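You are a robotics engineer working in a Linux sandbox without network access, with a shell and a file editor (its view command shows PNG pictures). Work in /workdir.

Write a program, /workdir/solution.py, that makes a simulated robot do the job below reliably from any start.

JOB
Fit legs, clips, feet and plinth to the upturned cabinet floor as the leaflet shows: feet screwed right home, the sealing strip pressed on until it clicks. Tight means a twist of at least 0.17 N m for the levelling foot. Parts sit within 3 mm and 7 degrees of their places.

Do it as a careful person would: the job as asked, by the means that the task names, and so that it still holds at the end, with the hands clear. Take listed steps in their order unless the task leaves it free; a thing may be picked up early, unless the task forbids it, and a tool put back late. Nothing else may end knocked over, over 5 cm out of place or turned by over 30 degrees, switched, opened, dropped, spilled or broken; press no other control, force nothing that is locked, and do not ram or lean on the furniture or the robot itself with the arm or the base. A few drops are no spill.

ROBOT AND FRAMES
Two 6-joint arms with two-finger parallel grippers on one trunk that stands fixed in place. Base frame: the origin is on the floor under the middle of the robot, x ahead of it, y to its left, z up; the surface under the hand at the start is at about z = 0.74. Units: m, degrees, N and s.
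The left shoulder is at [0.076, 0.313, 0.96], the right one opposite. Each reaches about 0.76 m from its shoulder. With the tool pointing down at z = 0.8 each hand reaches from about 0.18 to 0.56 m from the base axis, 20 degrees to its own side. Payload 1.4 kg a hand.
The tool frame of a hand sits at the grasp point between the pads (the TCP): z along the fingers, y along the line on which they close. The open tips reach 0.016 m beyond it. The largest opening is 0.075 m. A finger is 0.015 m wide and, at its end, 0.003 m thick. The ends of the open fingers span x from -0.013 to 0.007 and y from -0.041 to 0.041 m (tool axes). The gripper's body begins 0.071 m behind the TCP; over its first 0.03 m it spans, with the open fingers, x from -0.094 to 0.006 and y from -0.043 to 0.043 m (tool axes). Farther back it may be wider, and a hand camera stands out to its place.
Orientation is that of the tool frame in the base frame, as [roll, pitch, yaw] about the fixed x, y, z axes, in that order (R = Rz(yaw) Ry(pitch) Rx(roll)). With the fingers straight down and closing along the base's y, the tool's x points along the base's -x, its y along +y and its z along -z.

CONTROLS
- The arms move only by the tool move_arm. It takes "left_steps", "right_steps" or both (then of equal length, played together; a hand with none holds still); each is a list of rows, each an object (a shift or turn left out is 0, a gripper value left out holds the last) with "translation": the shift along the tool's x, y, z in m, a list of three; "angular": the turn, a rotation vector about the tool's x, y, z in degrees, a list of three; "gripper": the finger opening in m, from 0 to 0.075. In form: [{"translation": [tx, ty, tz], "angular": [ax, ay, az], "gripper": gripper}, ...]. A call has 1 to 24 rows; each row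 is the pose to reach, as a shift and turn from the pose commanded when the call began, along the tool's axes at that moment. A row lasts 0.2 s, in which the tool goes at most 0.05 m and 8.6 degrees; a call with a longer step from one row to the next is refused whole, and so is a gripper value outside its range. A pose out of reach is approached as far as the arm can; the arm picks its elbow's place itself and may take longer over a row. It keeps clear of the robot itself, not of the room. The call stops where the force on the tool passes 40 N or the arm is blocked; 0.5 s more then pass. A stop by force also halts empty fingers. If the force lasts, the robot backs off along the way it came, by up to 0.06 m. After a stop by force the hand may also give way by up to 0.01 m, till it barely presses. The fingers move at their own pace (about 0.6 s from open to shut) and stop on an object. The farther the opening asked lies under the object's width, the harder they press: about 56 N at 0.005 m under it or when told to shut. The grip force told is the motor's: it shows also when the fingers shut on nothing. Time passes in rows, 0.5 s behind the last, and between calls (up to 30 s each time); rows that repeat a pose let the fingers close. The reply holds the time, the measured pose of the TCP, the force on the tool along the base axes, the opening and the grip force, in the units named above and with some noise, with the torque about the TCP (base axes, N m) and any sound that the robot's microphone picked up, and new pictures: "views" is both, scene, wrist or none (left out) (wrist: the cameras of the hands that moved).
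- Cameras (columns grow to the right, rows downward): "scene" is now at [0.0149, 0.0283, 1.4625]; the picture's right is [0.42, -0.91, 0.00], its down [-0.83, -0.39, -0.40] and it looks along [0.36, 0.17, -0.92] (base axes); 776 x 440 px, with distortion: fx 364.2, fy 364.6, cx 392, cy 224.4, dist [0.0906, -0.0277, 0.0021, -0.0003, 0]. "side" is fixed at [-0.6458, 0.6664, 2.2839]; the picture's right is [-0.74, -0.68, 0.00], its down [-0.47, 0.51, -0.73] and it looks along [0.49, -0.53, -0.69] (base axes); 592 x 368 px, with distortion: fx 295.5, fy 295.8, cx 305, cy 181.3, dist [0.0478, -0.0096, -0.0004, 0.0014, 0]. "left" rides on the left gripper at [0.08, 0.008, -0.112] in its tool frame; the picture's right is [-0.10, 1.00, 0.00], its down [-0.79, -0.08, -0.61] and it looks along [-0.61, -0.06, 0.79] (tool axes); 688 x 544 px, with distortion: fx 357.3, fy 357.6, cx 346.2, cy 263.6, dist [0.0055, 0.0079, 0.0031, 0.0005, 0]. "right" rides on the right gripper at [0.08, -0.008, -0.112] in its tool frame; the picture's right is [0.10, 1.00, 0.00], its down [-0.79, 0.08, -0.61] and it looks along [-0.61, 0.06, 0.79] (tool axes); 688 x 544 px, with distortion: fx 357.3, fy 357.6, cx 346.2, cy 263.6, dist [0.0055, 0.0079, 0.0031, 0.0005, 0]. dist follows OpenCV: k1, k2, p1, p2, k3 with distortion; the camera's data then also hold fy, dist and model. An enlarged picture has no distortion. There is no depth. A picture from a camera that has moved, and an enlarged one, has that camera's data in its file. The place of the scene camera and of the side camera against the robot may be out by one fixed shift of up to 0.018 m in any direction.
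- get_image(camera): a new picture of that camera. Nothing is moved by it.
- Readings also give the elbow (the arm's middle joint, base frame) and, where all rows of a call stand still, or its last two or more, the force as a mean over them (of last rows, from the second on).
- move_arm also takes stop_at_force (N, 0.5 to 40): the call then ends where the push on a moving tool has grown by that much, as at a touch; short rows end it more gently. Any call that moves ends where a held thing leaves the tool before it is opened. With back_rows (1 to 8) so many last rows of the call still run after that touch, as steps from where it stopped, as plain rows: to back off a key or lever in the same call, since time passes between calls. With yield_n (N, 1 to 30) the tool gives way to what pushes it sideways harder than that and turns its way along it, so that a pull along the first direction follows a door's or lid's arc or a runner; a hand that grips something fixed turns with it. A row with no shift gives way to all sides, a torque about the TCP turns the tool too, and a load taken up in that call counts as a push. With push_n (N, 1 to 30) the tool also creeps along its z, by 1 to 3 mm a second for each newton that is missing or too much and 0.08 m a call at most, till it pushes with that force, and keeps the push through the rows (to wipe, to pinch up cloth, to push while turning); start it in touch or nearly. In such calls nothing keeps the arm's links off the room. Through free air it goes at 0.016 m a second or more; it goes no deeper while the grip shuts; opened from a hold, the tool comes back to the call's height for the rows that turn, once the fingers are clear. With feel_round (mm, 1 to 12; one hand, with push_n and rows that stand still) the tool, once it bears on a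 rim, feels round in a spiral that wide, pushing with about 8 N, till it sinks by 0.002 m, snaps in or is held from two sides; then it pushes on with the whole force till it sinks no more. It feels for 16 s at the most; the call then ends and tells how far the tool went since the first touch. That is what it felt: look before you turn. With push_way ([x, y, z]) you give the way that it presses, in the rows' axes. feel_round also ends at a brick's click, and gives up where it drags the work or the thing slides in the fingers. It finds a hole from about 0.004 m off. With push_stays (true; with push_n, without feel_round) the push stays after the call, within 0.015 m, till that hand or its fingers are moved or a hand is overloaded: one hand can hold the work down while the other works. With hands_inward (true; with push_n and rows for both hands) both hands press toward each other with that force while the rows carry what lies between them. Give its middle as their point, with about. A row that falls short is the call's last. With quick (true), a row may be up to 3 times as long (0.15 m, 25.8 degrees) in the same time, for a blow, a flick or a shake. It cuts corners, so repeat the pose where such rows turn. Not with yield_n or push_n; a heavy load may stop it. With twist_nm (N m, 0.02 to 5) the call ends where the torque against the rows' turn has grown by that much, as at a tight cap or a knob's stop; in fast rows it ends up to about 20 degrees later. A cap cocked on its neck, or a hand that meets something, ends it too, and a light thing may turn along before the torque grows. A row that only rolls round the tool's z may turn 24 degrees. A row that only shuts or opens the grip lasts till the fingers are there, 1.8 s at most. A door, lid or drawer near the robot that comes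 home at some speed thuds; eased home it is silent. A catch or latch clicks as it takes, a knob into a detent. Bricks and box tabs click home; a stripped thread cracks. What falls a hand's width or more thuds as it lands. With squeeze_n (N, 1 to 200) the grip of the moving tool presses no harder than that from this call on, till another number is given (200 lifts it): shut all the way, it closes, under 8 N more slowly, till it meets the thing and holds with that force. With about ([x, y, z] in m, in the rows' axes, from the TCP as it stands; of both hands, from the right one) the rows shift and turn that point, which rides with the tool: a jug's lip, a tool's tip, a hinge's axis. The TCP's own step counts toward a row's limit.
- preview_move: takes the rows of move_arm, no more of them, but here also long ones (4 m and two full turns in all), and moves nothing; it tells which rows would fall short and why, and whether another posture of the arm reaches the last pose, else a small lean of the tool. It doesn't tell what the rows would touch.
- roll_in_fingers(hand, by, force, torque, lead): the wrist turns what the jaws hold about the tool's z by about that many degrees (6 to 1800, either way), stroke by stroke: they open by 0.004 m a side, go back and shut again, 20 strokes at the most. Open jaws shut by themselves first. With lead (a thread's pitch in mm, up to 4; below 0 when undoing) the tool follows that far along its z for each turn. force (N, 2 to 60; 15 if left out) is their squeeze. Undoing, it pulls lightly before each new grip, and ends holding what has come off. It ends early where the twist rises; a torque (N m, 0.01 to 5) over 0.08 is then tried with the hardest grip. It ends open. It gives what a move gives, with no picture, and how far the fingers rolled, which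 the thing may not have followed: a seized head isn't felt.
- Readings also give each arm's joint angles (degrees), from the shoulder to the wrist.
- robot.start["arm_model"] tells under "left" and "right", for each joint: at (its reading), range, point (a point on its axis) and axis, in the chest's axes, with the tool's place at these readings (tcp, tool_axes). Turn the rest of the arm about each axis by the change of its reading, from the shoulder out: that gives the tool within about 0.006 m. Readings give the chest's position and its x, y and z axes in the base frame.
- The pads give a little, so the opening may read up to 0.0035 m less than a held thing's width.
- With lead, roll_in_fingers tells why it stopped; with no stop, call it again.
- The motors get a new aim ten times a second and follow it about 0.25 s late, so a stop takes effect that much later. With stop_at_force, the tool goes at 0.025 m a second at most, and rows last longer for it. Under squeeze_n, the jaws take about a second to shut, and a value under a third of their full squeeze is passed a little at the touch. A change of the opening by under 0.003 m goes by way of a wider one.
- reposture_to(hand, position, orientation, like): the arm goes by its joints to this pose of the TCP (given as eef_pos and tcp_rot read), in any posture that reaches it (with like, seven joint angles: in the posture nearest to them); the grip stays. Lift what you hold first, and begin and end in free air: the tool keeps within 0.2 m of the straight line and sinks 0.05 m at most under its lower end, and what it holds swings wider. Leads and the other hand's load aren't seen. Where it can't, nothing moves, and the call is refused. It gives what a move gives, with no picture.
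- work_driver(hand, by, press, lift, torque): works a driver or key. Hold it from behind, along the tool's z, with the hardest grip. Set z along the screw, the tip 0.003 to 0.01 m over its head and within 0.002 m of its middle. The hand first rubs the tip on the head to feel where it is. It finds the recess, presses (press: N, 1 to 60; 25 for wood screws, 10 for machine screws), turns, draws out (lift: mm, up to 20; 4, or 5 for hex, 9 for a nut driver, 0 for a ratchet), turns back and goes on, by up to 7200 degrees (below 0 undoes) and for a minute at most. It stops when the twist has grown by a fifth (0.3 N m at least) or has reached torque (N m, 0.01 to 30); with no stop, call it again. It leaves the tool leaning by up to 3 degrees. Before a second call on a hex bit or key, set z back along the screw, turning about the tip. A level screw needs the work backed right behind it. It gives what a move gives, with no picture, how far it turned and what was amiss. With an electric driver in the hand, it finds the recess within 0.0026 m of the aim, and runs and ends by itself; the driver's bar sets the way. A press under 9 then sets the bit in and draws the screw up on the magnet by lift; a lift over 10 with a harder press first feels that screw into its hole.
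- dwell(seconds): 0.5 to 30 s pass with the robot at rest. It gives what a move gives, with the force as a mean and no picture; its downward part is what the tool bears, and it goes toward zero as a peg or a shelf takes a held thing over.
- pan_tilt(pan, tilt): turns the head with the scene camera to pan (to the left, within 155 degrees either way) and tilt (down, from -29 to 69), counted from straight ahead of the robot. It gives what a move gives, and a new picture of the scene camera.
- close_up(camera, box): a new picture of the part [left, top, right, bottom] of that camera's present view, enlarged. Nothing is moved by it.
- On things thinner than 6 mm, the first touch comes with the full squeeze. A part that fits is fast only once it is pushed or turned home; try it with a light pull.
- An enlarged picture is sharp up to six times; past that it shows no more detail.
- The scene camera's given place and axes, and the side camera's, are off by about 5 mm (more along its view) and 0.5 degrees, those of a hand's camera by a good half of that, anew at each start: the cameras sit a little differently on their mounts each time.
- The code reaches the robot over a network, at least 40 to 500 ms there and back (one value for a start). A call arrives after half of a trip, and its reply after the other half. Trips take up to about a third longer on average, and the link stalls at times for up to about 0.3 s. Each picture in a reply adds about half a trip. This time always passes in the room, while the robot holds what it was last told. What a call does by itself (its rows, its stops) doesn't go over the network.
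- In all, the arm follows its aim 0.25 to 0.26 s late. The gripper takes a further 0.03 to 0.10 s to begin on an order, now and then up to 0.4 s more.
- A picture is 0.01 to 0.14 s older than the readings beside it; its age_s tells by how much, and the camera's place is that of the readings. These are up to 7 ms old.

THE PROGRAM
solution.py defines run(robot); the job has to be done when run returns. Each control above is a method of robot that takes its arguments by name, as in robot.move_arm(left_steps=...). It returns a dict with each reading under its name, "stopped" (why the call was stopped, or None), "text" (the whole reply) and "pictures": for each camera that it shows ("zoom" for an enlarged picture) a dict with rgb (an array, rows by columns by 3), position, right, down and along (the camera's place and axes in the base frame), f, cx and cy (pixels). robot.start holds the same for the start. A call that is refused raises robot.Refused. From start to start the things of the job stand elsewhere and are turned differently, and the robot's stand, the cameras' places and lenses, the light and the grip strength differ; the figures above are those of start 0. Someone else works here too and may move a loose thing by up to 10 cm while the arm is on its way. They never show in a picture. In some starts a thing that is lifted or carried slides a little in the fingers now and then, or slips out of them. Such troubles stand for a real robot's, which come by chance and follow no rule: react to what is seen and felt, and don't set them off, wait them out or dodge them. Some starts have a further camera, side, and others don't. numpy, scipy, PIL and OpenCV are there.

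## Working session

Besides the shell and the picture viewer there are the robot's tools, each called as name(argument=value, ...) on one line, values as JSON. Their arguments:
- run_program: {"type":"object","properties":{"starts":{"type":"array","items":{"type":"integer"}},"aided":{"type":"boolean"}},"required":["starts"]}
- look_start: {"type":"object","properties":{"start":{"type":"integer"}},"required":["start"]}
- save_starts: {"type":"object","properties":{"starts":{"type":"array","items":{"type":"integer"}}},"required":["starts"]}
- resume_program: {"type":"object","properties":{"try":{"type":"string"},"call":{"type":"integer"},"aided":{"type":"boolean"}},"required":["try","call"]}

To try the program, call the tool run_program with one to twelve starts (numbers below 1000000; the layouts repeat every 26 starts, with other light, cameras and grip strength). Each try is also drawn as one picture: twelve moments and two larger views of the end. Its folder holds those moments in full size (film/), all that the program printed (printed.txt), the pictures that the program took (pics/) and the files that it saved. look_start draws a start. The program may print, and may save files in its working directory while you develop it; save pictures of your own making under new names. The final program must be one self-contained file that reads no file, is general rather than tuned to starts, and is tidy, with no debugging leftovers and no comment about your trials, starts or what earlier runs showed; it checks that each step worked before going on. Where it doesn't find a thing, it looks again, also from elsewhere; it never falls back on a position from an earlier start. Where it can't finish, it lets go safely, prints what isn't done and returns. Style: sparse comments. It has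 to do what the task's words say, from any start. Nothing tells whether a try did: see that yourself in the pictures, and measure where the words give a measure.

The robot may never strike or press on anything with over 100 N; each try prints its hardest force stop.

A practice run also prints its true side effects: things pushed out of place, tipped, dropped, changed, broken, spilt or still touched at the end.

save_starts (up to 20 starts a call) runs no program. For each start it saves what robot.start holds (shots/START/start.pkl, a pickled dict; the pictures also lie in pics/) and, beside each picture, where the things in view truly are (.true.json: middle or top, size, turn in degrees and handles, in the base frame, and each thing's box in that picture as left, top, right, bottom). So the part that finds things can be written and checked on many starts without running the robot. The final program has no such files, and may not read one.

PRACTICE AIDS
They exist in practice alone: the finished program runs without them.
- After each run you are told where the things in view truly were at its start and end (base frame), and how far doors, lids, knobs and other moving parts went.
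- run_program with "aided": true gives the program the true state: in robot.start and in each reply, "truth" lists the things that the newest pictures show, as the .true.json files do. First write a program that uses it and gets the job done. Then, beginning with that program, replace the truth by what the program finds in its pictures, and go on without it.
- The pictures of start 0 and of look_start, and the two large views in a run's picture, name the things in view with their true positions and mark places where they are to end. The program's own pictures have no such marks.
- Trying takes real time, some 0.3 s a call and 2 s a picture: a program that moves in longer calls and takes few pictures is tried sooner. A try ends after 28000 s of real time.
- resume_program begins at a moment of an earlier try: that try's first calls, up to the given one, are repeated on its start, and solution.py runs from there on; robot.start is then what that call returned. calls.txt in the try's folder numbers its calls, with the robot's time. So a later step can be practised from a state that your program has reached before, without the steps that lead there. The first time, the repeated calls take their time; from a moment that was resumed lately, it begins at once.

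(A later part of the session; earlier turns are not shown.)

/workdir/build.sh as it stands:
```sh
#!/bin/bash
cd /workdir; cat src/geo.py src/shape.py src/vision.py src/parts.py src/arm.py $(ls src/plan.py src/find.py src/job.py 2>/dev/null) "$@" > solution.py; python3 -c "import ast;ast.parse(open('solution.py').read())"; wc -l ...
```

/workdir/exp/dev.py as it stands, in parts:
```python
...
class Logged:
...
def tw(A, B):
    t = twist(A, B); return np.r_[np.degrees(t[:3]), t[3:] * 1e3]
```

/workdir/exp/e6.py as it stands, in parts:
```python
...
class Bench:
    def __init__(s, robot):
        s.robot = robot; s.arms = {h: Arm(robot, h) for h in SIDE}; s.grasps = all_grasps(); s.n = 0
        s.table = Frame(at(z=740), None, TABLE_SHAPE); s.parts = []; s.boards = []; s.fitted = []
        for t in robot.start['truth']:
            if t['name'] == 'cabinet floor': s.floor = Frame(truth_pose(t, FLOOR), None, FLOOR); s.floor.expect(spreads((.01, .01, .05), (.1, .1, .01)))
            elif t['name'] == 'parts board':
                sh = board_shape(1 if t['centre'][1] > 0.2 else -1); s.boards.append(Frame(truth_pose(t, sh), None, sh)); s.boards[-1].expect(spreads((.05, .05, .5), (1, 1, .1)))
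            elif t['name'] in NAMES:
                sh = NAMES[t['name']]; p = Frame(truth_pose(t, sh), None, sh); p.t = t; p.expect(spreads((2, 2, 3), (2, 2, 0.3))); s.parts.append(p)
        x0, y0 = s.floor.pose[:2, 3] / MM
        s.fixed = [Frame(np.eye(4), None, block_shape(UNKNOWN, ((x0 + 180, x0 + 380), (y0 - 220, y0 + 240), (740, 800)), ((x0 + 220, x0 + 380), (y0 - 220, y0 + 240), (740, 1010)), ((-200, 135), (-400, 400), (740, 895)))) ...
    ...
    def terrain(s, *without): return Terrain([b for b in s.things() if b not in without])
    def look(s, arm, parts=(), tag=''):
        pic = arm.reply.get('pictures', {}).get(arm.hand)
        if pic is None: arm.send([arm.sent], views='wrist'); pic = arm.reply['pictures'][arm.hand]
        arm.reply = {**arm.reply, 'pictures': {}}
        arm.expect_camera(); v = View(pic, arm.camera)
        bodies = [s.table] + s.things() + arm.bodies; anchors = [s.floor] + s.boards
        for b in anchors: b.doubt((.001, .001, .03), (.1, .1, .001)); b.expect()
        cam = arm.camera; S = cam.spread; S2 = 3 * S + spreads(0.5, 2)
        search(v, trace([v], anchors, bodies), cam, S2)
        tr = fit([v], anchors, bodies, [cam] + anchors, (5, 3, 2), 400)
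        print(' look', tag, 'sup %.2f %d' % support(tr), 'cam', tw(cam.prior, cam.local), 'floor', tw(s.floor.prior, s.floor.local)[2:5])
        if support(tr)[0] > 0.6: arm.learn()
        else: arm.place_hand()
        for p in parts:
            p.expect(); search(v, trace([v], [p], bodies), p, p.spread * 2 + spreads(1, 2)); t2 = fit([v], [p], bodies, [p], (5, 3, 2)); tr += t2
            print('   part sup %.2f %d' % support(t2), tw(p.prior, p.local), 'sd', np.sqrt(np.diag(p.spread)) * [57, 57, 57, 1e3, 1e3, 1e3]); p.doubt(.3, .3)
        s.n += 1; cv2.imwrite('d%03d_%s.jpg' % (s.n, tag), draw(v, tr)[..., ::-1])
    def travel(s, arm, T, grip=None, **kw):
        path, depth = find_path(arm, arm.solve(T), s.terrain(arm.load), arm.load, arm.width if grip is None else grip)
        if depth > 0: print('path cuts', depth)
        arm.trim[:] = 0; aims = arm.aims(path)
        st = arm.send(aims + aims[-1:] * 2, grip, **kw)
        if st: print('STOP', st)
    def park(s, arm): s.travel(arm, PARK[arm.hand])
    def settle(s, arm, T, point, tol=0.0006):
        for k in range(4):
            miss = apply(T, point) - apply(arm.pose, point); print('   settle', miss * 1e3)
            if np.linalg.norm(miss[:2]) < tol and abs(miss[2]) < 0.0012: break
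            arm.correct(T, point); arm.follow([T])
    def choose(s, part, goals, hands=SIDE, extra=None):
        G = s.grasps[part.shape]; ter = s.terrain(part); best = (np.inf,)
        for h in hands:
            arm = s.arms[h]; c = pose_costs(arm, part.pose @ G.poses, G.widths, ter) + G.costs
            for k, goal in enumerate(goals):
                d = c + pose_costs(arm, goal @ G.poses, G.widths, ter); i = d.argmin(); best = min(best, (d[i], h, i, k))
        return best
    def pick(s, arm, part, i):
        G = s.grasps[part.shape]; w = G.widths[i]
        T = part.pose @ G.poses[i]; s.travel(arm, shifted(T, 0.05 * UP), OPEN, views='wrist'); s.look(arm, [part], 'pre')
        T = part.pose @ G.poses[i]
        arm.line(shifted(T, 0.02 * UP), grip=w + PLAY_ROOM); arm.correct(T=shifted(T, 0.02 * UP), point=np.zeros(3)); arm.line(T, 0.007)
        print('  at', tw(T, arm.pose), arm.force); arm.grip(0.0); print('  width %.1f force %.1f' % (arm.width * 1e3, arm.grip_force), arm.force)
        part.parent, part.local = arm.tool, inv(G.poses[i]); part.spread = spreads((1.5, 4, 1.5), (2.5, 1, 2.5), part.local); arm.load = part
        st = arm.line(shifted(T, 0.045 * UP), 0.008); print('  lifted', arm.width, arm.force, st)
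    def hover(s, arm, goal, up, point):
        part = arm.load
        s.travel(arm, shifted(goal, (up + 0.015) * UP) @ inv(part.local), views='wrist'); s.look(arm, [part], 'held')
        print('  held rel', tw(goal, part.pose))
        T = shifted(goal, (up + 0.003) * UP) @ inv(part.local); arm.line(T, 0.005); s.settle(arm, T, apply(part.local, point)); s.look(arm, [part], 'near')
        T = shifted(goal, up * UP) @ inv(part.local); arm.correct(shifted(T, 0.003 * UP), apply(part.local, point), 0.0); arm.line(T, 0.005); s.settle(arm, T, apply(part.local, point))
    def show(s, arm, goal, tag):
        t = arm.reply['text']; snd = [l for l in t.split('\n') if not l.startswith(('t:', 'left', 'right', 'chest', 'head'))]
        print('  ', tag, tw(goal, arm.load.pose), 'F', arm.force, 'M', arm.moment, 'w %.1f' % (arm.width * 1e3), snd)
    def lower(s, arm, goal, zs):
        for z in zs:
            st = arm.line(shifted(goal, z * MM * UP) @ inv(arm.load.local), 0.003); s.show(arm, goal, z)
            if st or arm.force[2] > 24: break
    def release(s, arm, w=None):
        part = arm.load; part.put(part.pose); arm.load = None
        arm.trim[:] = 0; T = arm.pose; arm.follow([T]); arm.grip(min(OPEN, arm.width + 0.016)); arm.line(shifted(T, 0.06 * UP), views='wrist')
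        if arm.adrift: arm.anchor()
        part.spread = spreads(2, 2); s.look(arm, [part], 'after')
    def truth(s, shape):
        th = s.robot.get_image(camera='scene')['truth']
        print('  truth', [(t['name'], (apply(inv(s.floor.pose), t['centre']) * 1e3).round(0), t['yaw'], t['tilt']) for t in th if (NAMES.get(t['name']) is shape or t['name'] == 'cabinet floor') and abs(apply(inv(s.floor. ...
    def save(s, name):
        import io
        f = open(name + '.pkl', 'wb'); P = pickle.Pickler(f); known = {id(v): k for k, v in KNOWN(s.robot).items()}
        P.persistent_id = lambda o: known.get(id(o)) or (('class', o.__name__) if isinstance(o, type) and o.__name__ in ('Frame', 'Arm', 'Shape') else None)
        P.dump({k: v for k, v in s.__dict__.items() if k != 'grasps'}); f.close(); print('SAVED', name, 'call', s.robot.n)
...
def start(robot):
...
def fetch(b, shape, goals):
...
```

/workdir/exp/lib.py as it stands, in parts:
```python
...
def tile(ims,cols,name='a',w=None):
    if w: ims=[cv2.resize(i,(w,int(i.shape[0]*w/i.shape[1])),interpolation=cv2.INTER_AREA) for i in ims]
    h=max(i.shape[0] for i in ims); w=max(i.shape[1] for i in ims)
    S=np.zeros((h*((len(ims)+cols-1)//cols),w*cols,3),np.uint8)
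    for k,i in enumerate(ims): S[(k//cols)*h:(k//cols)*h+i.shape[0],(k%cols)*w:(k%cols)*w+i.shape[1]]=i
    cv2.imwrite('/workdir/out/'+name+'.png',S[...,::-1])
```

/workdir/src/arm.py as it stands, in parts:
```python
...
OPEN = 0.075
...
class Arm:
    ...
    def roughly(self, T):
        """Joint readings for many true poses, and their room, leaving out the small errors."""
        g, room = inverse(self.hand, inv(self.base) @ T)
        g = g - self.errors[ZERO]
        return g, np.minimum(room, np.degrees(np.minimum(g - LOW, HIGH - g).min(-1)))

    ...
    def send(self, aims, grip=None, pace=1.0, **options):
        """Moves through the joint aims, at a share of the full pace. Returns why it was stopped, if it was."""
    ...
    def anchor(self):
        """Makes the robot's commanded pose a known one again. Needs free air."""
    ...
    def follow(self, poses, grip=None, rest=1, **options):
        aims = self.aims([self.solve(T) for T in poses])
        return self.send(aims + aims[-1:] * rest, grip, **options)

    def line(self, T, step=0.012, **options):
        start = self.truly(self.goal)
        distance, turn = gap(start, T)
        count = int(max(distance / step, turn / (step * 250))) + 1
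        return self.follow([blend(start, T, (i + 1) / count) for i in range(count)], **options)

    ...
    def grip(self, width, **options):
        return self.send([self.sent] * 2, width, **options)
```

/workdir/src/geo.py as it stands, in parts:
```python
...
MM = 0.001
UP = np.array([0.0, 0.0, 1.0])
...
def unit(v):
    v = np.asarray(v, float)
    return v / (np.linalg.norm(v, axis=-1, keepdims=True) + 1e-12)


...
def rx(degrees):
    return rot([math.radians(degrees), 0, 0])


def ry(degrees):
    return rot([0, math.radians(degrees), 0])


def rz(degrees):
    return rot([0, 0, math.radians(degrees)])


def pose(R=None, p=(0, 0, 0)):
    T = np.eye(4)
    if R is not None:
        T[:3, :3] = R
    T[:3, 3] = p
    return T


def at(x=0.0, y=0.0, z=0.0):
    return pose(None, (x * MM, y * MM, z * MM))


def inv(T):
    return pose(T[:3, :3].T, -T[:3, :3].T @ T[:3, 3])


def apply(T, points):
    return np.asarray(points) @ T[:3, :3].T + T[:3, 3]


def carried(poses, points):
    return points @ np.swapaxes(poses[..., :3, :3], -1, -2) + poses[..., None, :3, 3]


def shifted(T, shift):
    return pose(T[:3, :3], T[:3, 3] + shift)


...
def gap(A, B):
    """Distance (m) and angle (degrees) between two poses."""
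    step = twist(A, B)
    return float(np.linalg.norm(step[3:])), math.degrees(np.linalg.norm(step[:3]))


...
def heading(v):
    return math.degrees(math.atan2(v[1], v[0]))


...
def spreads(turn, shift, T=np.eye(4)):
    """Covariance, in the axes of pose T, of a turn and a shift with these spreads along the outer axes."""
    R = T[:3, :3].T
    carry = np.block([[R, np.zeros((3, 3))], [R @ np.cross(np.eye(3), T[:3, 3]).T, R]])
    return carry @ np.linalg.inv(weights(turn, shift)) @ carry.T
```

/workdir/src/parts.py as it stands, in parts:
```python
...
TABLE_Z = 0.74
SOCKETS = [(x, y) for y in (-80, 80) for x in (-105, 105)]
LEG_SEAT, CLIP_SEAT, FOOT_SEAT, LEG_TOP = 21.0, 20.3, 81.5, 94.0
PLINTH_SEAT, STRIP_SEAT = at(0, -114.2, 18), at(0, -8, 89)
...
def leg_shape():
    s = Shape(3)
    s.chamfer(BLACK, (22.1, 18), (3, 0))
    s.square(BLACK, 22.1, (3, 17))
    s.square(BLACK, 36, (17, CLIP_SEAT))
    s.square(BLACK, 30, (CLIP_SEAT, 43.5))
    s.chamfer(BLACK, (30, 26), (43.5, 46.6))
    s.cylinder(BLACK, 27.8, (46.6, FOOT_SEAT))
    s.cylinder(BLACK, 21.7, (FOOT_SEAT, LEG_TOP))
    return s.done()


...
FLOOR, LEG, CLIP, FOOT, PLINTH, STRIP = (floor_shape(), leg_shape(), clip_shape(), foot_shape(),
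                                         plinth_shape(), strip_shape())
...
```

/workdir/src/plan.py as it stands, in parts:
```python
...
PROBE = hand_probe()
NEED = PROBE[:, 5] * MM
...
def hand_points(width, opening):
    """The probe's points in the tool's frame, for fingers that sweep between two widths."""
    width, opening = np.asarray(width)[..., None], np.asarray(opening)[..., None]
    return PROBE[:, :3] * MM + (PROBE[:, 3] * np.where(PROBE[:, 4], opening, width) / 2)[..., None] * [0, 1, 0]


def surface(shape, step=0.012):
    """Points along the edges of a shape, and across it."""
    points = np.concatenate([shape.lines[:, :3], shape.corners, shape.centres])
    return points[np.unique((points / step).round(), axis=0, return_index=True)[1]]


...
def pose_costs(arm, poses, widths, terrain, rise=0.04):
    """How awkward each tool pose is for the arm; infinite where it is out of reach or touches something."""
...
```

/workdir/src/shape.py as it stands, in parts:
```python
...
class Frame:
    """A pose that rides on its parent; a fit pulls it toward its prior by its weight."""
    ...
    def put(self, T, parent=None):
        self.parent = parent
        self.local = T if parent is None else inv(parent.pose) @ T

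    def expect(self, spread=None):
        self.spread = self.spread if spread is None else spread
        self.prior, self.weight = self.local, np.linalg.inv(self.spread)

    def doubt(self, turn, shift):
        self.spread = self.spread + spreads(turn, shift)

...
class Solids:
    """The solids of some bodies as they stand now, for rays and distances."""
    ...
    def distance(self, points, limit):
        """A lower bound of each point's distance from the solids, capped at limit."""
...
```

View /workdir/start0/pics/000_scene.png

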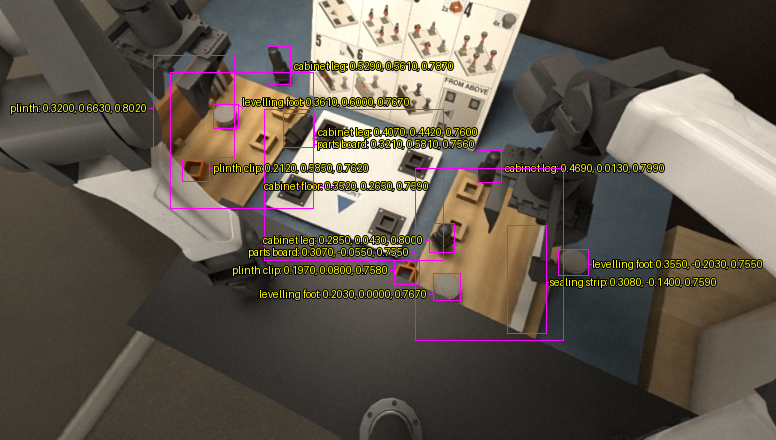

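```bash
cd /workdir && sed -i 's/^LEG_SEAT, CLIP_SEAT, FOOT_SEAT, LEG_TOP = 21.0, 20.3, 81.5, 94.0/LEG_SEAT, CLIP_SEAT, FOOT_SEAT, LEG_TOP = 21.0, 20.3, 79.3, 94.0/; s/s.cylinder(BLACK, 27.8, (46.6, FOOT_SEAT))/s.cylinder(BLACK, 27.8, (46.6, 81.5))/; s/s.cylinder(BLACK, 21.7, (FOOT_SEAT, LEG_TOP))/s.cylinder(BLACK, 21.7, (81.5, LEG_TOP))/' src/parts.py
cat > exp/e8.py <<'EOF'
def turned(T, centre, deg, dz=0):
    return pose(rz(deg), centre + dz * UP) @ pose(None, -centre) @ T
def snd(arm): return [l for l in arm.reply['text'].split('\n') if not l.startswith(('t:', 'left', 'right', 'chest', 'head'))]
def foot_grasp(turn, tilt): return pose(rz(turn) @ ry(180 - tilt), [0, 0, 0.024]) @ at(z=-3)
def stroke_range(b, arm, p):
    ter = b.terrain(p); best = (0,); c = p.pose[:3, 3]
    for tilt in range(-60, 61, 10):
        P = np.array([pose(None, c) @ foot_grasp(t, tilt) for t in range(0, 360, 10)])
        cost = pose_costs(arm, P, np.full(36, 0.055), ter, 0.02); ok = np.isfinite(cost) & (arm.roughly(P)[1] > 6)
        for i in range(36):
            n = 0
            while n < 36 and ok[(i - n) % 36]: n += 1
            if n * (1 - abs(tilt) / 200) > best[0]: best = (n * (1 - abs(tilt) / 200), n, i * 10, tilt)
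    return best
def tighten(b, arm, p, seat):
    _, n, a0, tilt = stroke_range(b, arm, p); span = (n - 1) * 10; print('stroke', span, a0, tilt)
    c = seat[:3, 3] + 0.009 * UP; P = lambda a, dz=0: pose(None, c + dz * UP) @ foot_grasp(a, tilt)
    b.travel(arm, P(a0, 0.04), 0.066, views='wrist'); b.look(arm, [], 'scr'); arm.line(P(a0), 0.007); total = 0; press = -0.0012
    for k in range(30):
        arm.grip(0.0); print(' grip w %.1f' % (arm.width * 1e3), arm.force, arm.moment, tw(P(a0), arm.pose))
        arm.follow([P(a0, press)])
        st = arm.follow([P(a0 - a, press - a / 360 * 0.003) for a in np.linspace(0, span, span // 7 + 1)[1:]], twist_nm=0.2)
        a = heading((arm.pose @ inv(P(a0)))[:3, 0]); a = (20 - a) % 360 - 20; total += a
        print(' stroke', k, 'a %.0f total %.0f' % (a, total), 'F', arm.force, 'M', arm.moment, 'z %.1f' % ((arm.pose[2, 3] - P(0)[2, 3]) * 1e3), st, snd(arm))
        c = c - a / 360 * 0.003 * UP
        if st:
            for j in range(3):
                arm.send([arm.sent] * 3); print('   hold M', arm.moment, arm.force)
            if total > 700: break
        arm.grip(0.066)
        if arm.adrift: arm.anchor()
        arm.follow([P(a0 - x) for x in np.linspace(a, 0, span // 8 + 2)[1:]], rest=0)
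        if k % 3 == 0: b.truth(FOOT)
    arm.grip(0.066); arm.anchor(); arm.line(shifted(arm.pose, 0.05 * UP), views='wrist'); b.floor.doubt((.01, .01, 2), (3, 3, .01)); b.look(arm, [], 'tight'); b.truth(FOOT); p.put(seat, b.floor)
def leg(b, x, y):
    arm, p, goal = fetch(b, LEG, [b.floor.pose @ at(x, y, LEG_SEAT) @ pose(rz(90 * k)) for k in range(4)])
    b.hover(arm, goal, 0.020, np.zeros(3)); b.lower(arm, goal, (12, 1, -3)); b.release(arm); print('  final', tw(goal, p.pose)); p.put(goal, b.floor)
def clip(b, x, y):
    arm, p, goal = fetch(b, CLIP, [b.floor.pose @ at(x, y, LEG_SEAT + CLIP_SEAT)])
    b.hover(arm, goal, 0.077, np.zeros(3)); b.lower(arm, goal, (66, 28, 16, 1, -3)); b.release(arm); print('  final', tw(goal, p.pose)); p.put(goal, b.floor)
def foot(b, x, y):
    arm, p, goal = fetch(b, FOOT, [b.floor.pose @ at(x, y, LEG_SEAT + FOOT_SEAT + 9) @ pose(rz(15 * k)) for k in range(24)])
    b.hover(arm, goal, 0.009, np.zeros(3)); b.lower(arm, goal, (3, 0, -2)); b.release(arm); print('  final', tw(goal, p.pose)); b.truth(FOOT)
    p.put(goal); tighten(b, arm, p, shifted(goal, -0.009 * UP))
def plinth(b):
    arm, p, goal = fetch(b, PLINTH, [b.floor.pose @ PLINTH_SEAT])
    b.hover(arm, goal @ at(0, -12, 0), 0.034, np.array([0, 0, 0.02])); b.save('plinth')
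    goal = b.floor.pose @ PLINTH_SEAT; T = goal @ at(0, 0, 34) @ inv(p.local); arm.line(T, 0.004); b.settle(arm, T, apply(p.local, [0, 0, 0.02])); b.look(arm, [p], 'in'); b.show(arm, goal, 'in')
    T = goal @ at(0, 0, 32) @ inv(p.local); arm.line(T, 0.004); b.settle(arm, T, apply(p.local, [0, 0, 0.02]))
    b.lower(arm, goal, (29, 26, 23, 20, 16, 10, 4, 0, -2, -4, -6)); b.release(arm); print('  final', tw(goal, p.pose)); b.truth(PLINTH); p.put(goal, b.floor)
def strip(b):
    arm, p, goal = fetch(b, STRIP, [b.floor.pose @ PLINTH_SEAT @ STRIP_SEAT @ pose(rz(k)) for k in (0, 180)])
    b.hover(arm, goal, 0.015, np.zeros(3)); b.save('strip')
    for z in range(12, -12, -2):
        st = arm.line(shifted(goal, z * MM * UP) @ inv(p.local), 0.003); b.show(arm, goal, z)
        if st or arm.force[2] > 36: break
    b.release(arm); print('  final', tw(goal, p.pose)); b.truth(STRIP)
def orient(p, R, spread):
    T = pose(rz(p.t['yaw']) @ R); T[:3, 3] = np.array(p.t['centre']) - T[:3, :3] @ p.shape.middle; p.put(T); p.expect(spread)
def scoop(b, p):
    arm = b.arms['left']; ter = b.terrain(p); best = (np.inf,)
    for top, x, e, flip in itertools.product((1, -1), (-30, 0, 30), (30, 35, 40), (0, 180)):
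        def tool():
            edge = apply(p.pose, np.array([x, 0, 50 + 50 * top]) * MM); way = unit(-top * p.pose[:3, 2] * [1, 1, 0]); r = math.radians(e)
            z = way * math.cos(r) - UP * math.sin(r); y = way * math.sin(r) + UP * math.cos(r)
            low = np.array([*edge[:2], TABLE_Z + 0.0045]) + way * (0.0075 / math.tan(r))
            return pose(np.stack([np.cross(y, z), y, z], 1) @ rz(flip), low - 0.0147 * z + 0.019 * y), way
        T, way = tool(); room = arm.roughly(T)[1]; free = ter.room(apply(T, hand_points(0.038, 0.038))[PROBE[:, 2] < 0], NEED[PROBE[:, 2] < 0])
        if room > 3 and free > 0: best = min(best, (e / 5 + abs(x) / 20 + 12 / room, top, x, e, flip))
    print('scoop', best); _, top, x, e, flip = best
    T, way = tool(); b.travel(arm, shifted(T, 0.05 * UP - 0.03 * way), 0.038, views='wrist'); b.look(arm, [p], 'pre')
    T, way = tool(); P = shifted(T, 0.004 * UP - 0.022 * way); arm.line(P); b.settle(arm, P, np.zeros(3))
    for dz in (2, 0, -2, -4, -6):
        arm.line(shifted(T, dz * MM * UP - 0.022 * way)); print(' touch', dz, arm.force, tw(T, arm.pose))
        if arm.force[2] > 4: break
    T = shifted(T, (dz + 2) * MM * UP); arm.line(T, 0.005, views='wrist'); print(' in', arm.force, tw(T, arm.pose)); b.look(arm, [p], 'in')
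    arm.grip(0.0, views='wrist'); print(' shut', arm.width, arm.grip_force, arm.force); b.look(arm, [], 'shut'); b.truth(PLINTH)
    for dz in (15, 30, 45, 60, 90):
        arm.line(shifted(T, dz * MM * UP + min(dz, 50) * 0.25 * MM * way), 0.006); print(' lift', dz, arm.width, arm.grip_force, arm.force, arm.moment, snd(arm))
    G = pose(rz(0) @ ry(180 if top > 0 else 0), np.array([x, -8, 50 + 48 * top]) * MM); G = min((G @ pose(rz(k)) for k in (0, 180)), key=lambda G: gap(p.pose @ G, T)[1])
    p.parent, p.local = arm.tool, inv(G); p.spread = spreads((1.5, 4, 1.5), (3, 1, 4), p.local); arm.load = p; b.look(arm, [p], 'held'); print(' grasp', tw(G, inv(p.local))); print(b.robot.get_image(camera='scene')['truth'])
    return arm
def plan_handover(b, p, arm, held, goals):
    other = b.arms['left' if arm.hand == 'right' else 'right']; G = b.grasps[p.shape]; ter = b.terrain(p)
    cost = np.min([pose_costs(other, goal @ G.poses, G.widths, ter) for goal in goals], 0) + G.costs
    sol = Solids(arm.bodies); T0 = arm.pose @ inv(held)
    R = Rotation.random(600, random_state=1).as_matrix(); H = np.tile(np.eye(4), (3, 600, 1, 1)); H[..., :3, :3] = R
    H[..., :3, 3] = np.array([[0.36, -0.05, 1.0], [0.36, 0.08, 1.0], [0.43, 0.0, 1.02]])[:, None] - R @ p.shape.middle; H = H.reshape(-1, 4, 4)
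    g, room = arm.roughly(H @ held); H, room = H[room > 8], room[room > 8]
    free = ter.room(carried(H @ held, hand_points(OPEN, OPEN)), 0.02) > 0; free &= ter.room(carried(H, surface(p.shape)), 0.02) > 0; H, room = H[free], room[free]
    best = (np.inf,)
    for i in np.argsort(cost)[:400]:
        if not np.isfinite(cost[i]): break
        d = min(sol.distance(apply(T0 @ G.poses[i] @ at(z=-k), hand_points(G.widths[i], G.widths[i] + 0.02)), 0.06).min() for k in (0, 30))
        if d < 0.004: continue
        r2 = np.minimum(other.roughly(H @ G.poses[i])[1], other.roughly(H @ G.poses[i] @ at(z=-50))[1])
        ok = (r2 > 8) & (ter.room(carried(H @ G.poses[i], hand_points(OPEN, OPEN)), 0.02) > 0)
        c = np.where(ok, cost[i] + 0.06 / d + 20 / room + 20 / np.maximum(r2, 1), np.inf); best = min(best, (c.min(), i, c.argmin(), d))
    print('handover', best); return other, best[1], H[best[2]]
def handover(b, p, arm, goals):
    other, i, H = plan_handover(b, p, arm, inv(p.local), goals); G = b.grasps[p.shape]
    b.travel(arm, H @ inv(p.local), views='wrist'); print(' at H', tw(H, p.pose), arm.width); b.look(arm, [p], 'H')
    b.travel(other, p.pose @ G.poses[i] @ at(z=-55), OPEN, views='both'); cv2.imwrite('scene1.png', other.reply['pictures']['scene']['rgb'][..., ::-1])
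    q = Frame(p.pose, None, p.shape); q.spread = spreads(1.5, 4); b.parts.remove(p); b.parts.append(q); b.look(other, [q], 'take')
    T = q.pose @ G.poses[i]; st = other.line(T, 0.008, views='both'); print(' reach', st, tw(T, other.pose), other.force, snd(other)); cv2.imwrite('scene2.png', other.reply['pictures']['scene']['rgb'][..., ::-1])
    other.grip(0.0); print(' shut', other.width, other.force); arm.grip(OPEN); print(' open', arm.force, other.force); arm.load = None
    st = arm.line(arm.pose @ at(z=-60)); print(' back', st, snd(arm))
    q.parent, q.local = other.tool, inv(G.poses[i]); q.spread = spreads((1.5, 4, 1.5), (2.5, 1, 2.5), q.local); other.load = q; b.look(other, [q], 'got')
def run(robot):
    robot = Logged(robot); f = [t for t in robot.start['truth'] if t['name'] == 'cabinet floor'][0]['centre']
    case = min({12: (.47, .10), 11: (.55, .21), 6: (.45, .24), 25: (.51, .26), 18: (.50, .23), 7: (.35, .15)}.items(), key=lambda kv: np.hypot(kv[1][0] - f[0], kv[1][1] - f[1]))[0]
    b = start(robot); part = lambda sh: [p for p in b.parts if p.shape is sh]
    if case == 12:
        for fn in (leg, clip, foot):
            for x, y in SOCKETS[:2]: fn(b, x, y)
        b.save('feet'); plinth(b); strip(b)
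    if case == 11:
        leg(b, *SOCKETS[3]); foot(b, *SOCKETS[3])
    if case in (6, 25):
        p = part(PLINTH)[0]; orient(p, rx(-90), spreads((1, 1, 1), 3)); arm = scoop(b, p)
        if case == 25: handover(b, p, arm, [b.floor.pose @ PLINTH_SEAT])
    if case in (18, 7):
        p = [p for p in b.parts if p.t['tilt'] > 170][0]; orient(p, rx(180), spreads(2, 3)); c, h, i, k = b.choose(p, [p.pose]); arm = b.arms[h]
        if h == 'right': b.park(b.arms['left'])
        if case == 7: G = b.grasps[FOOT]; i = (pose_costs(arm, p.pose @ G.poses, G.widths, b.terrain(p)) + G.costs + 5 * (G.widths > 0.04)).argmin()
        b.pick(arm, p, i)
        handover(b, p, arm, [b.floor.pose @ PLINTH_SEAT @ STRIP_SEAT @ pose(rz(k)) for k in (0, 180)] if case == 18 else [b.floor.pose @ at(105, -80, 110) @ pose(rz(k)) for k in range(0, 360, 60)])
EOF
./build.sh exp/dev.py exp/e6.py exp/e8.py
```

```text
1336 solution.py
```

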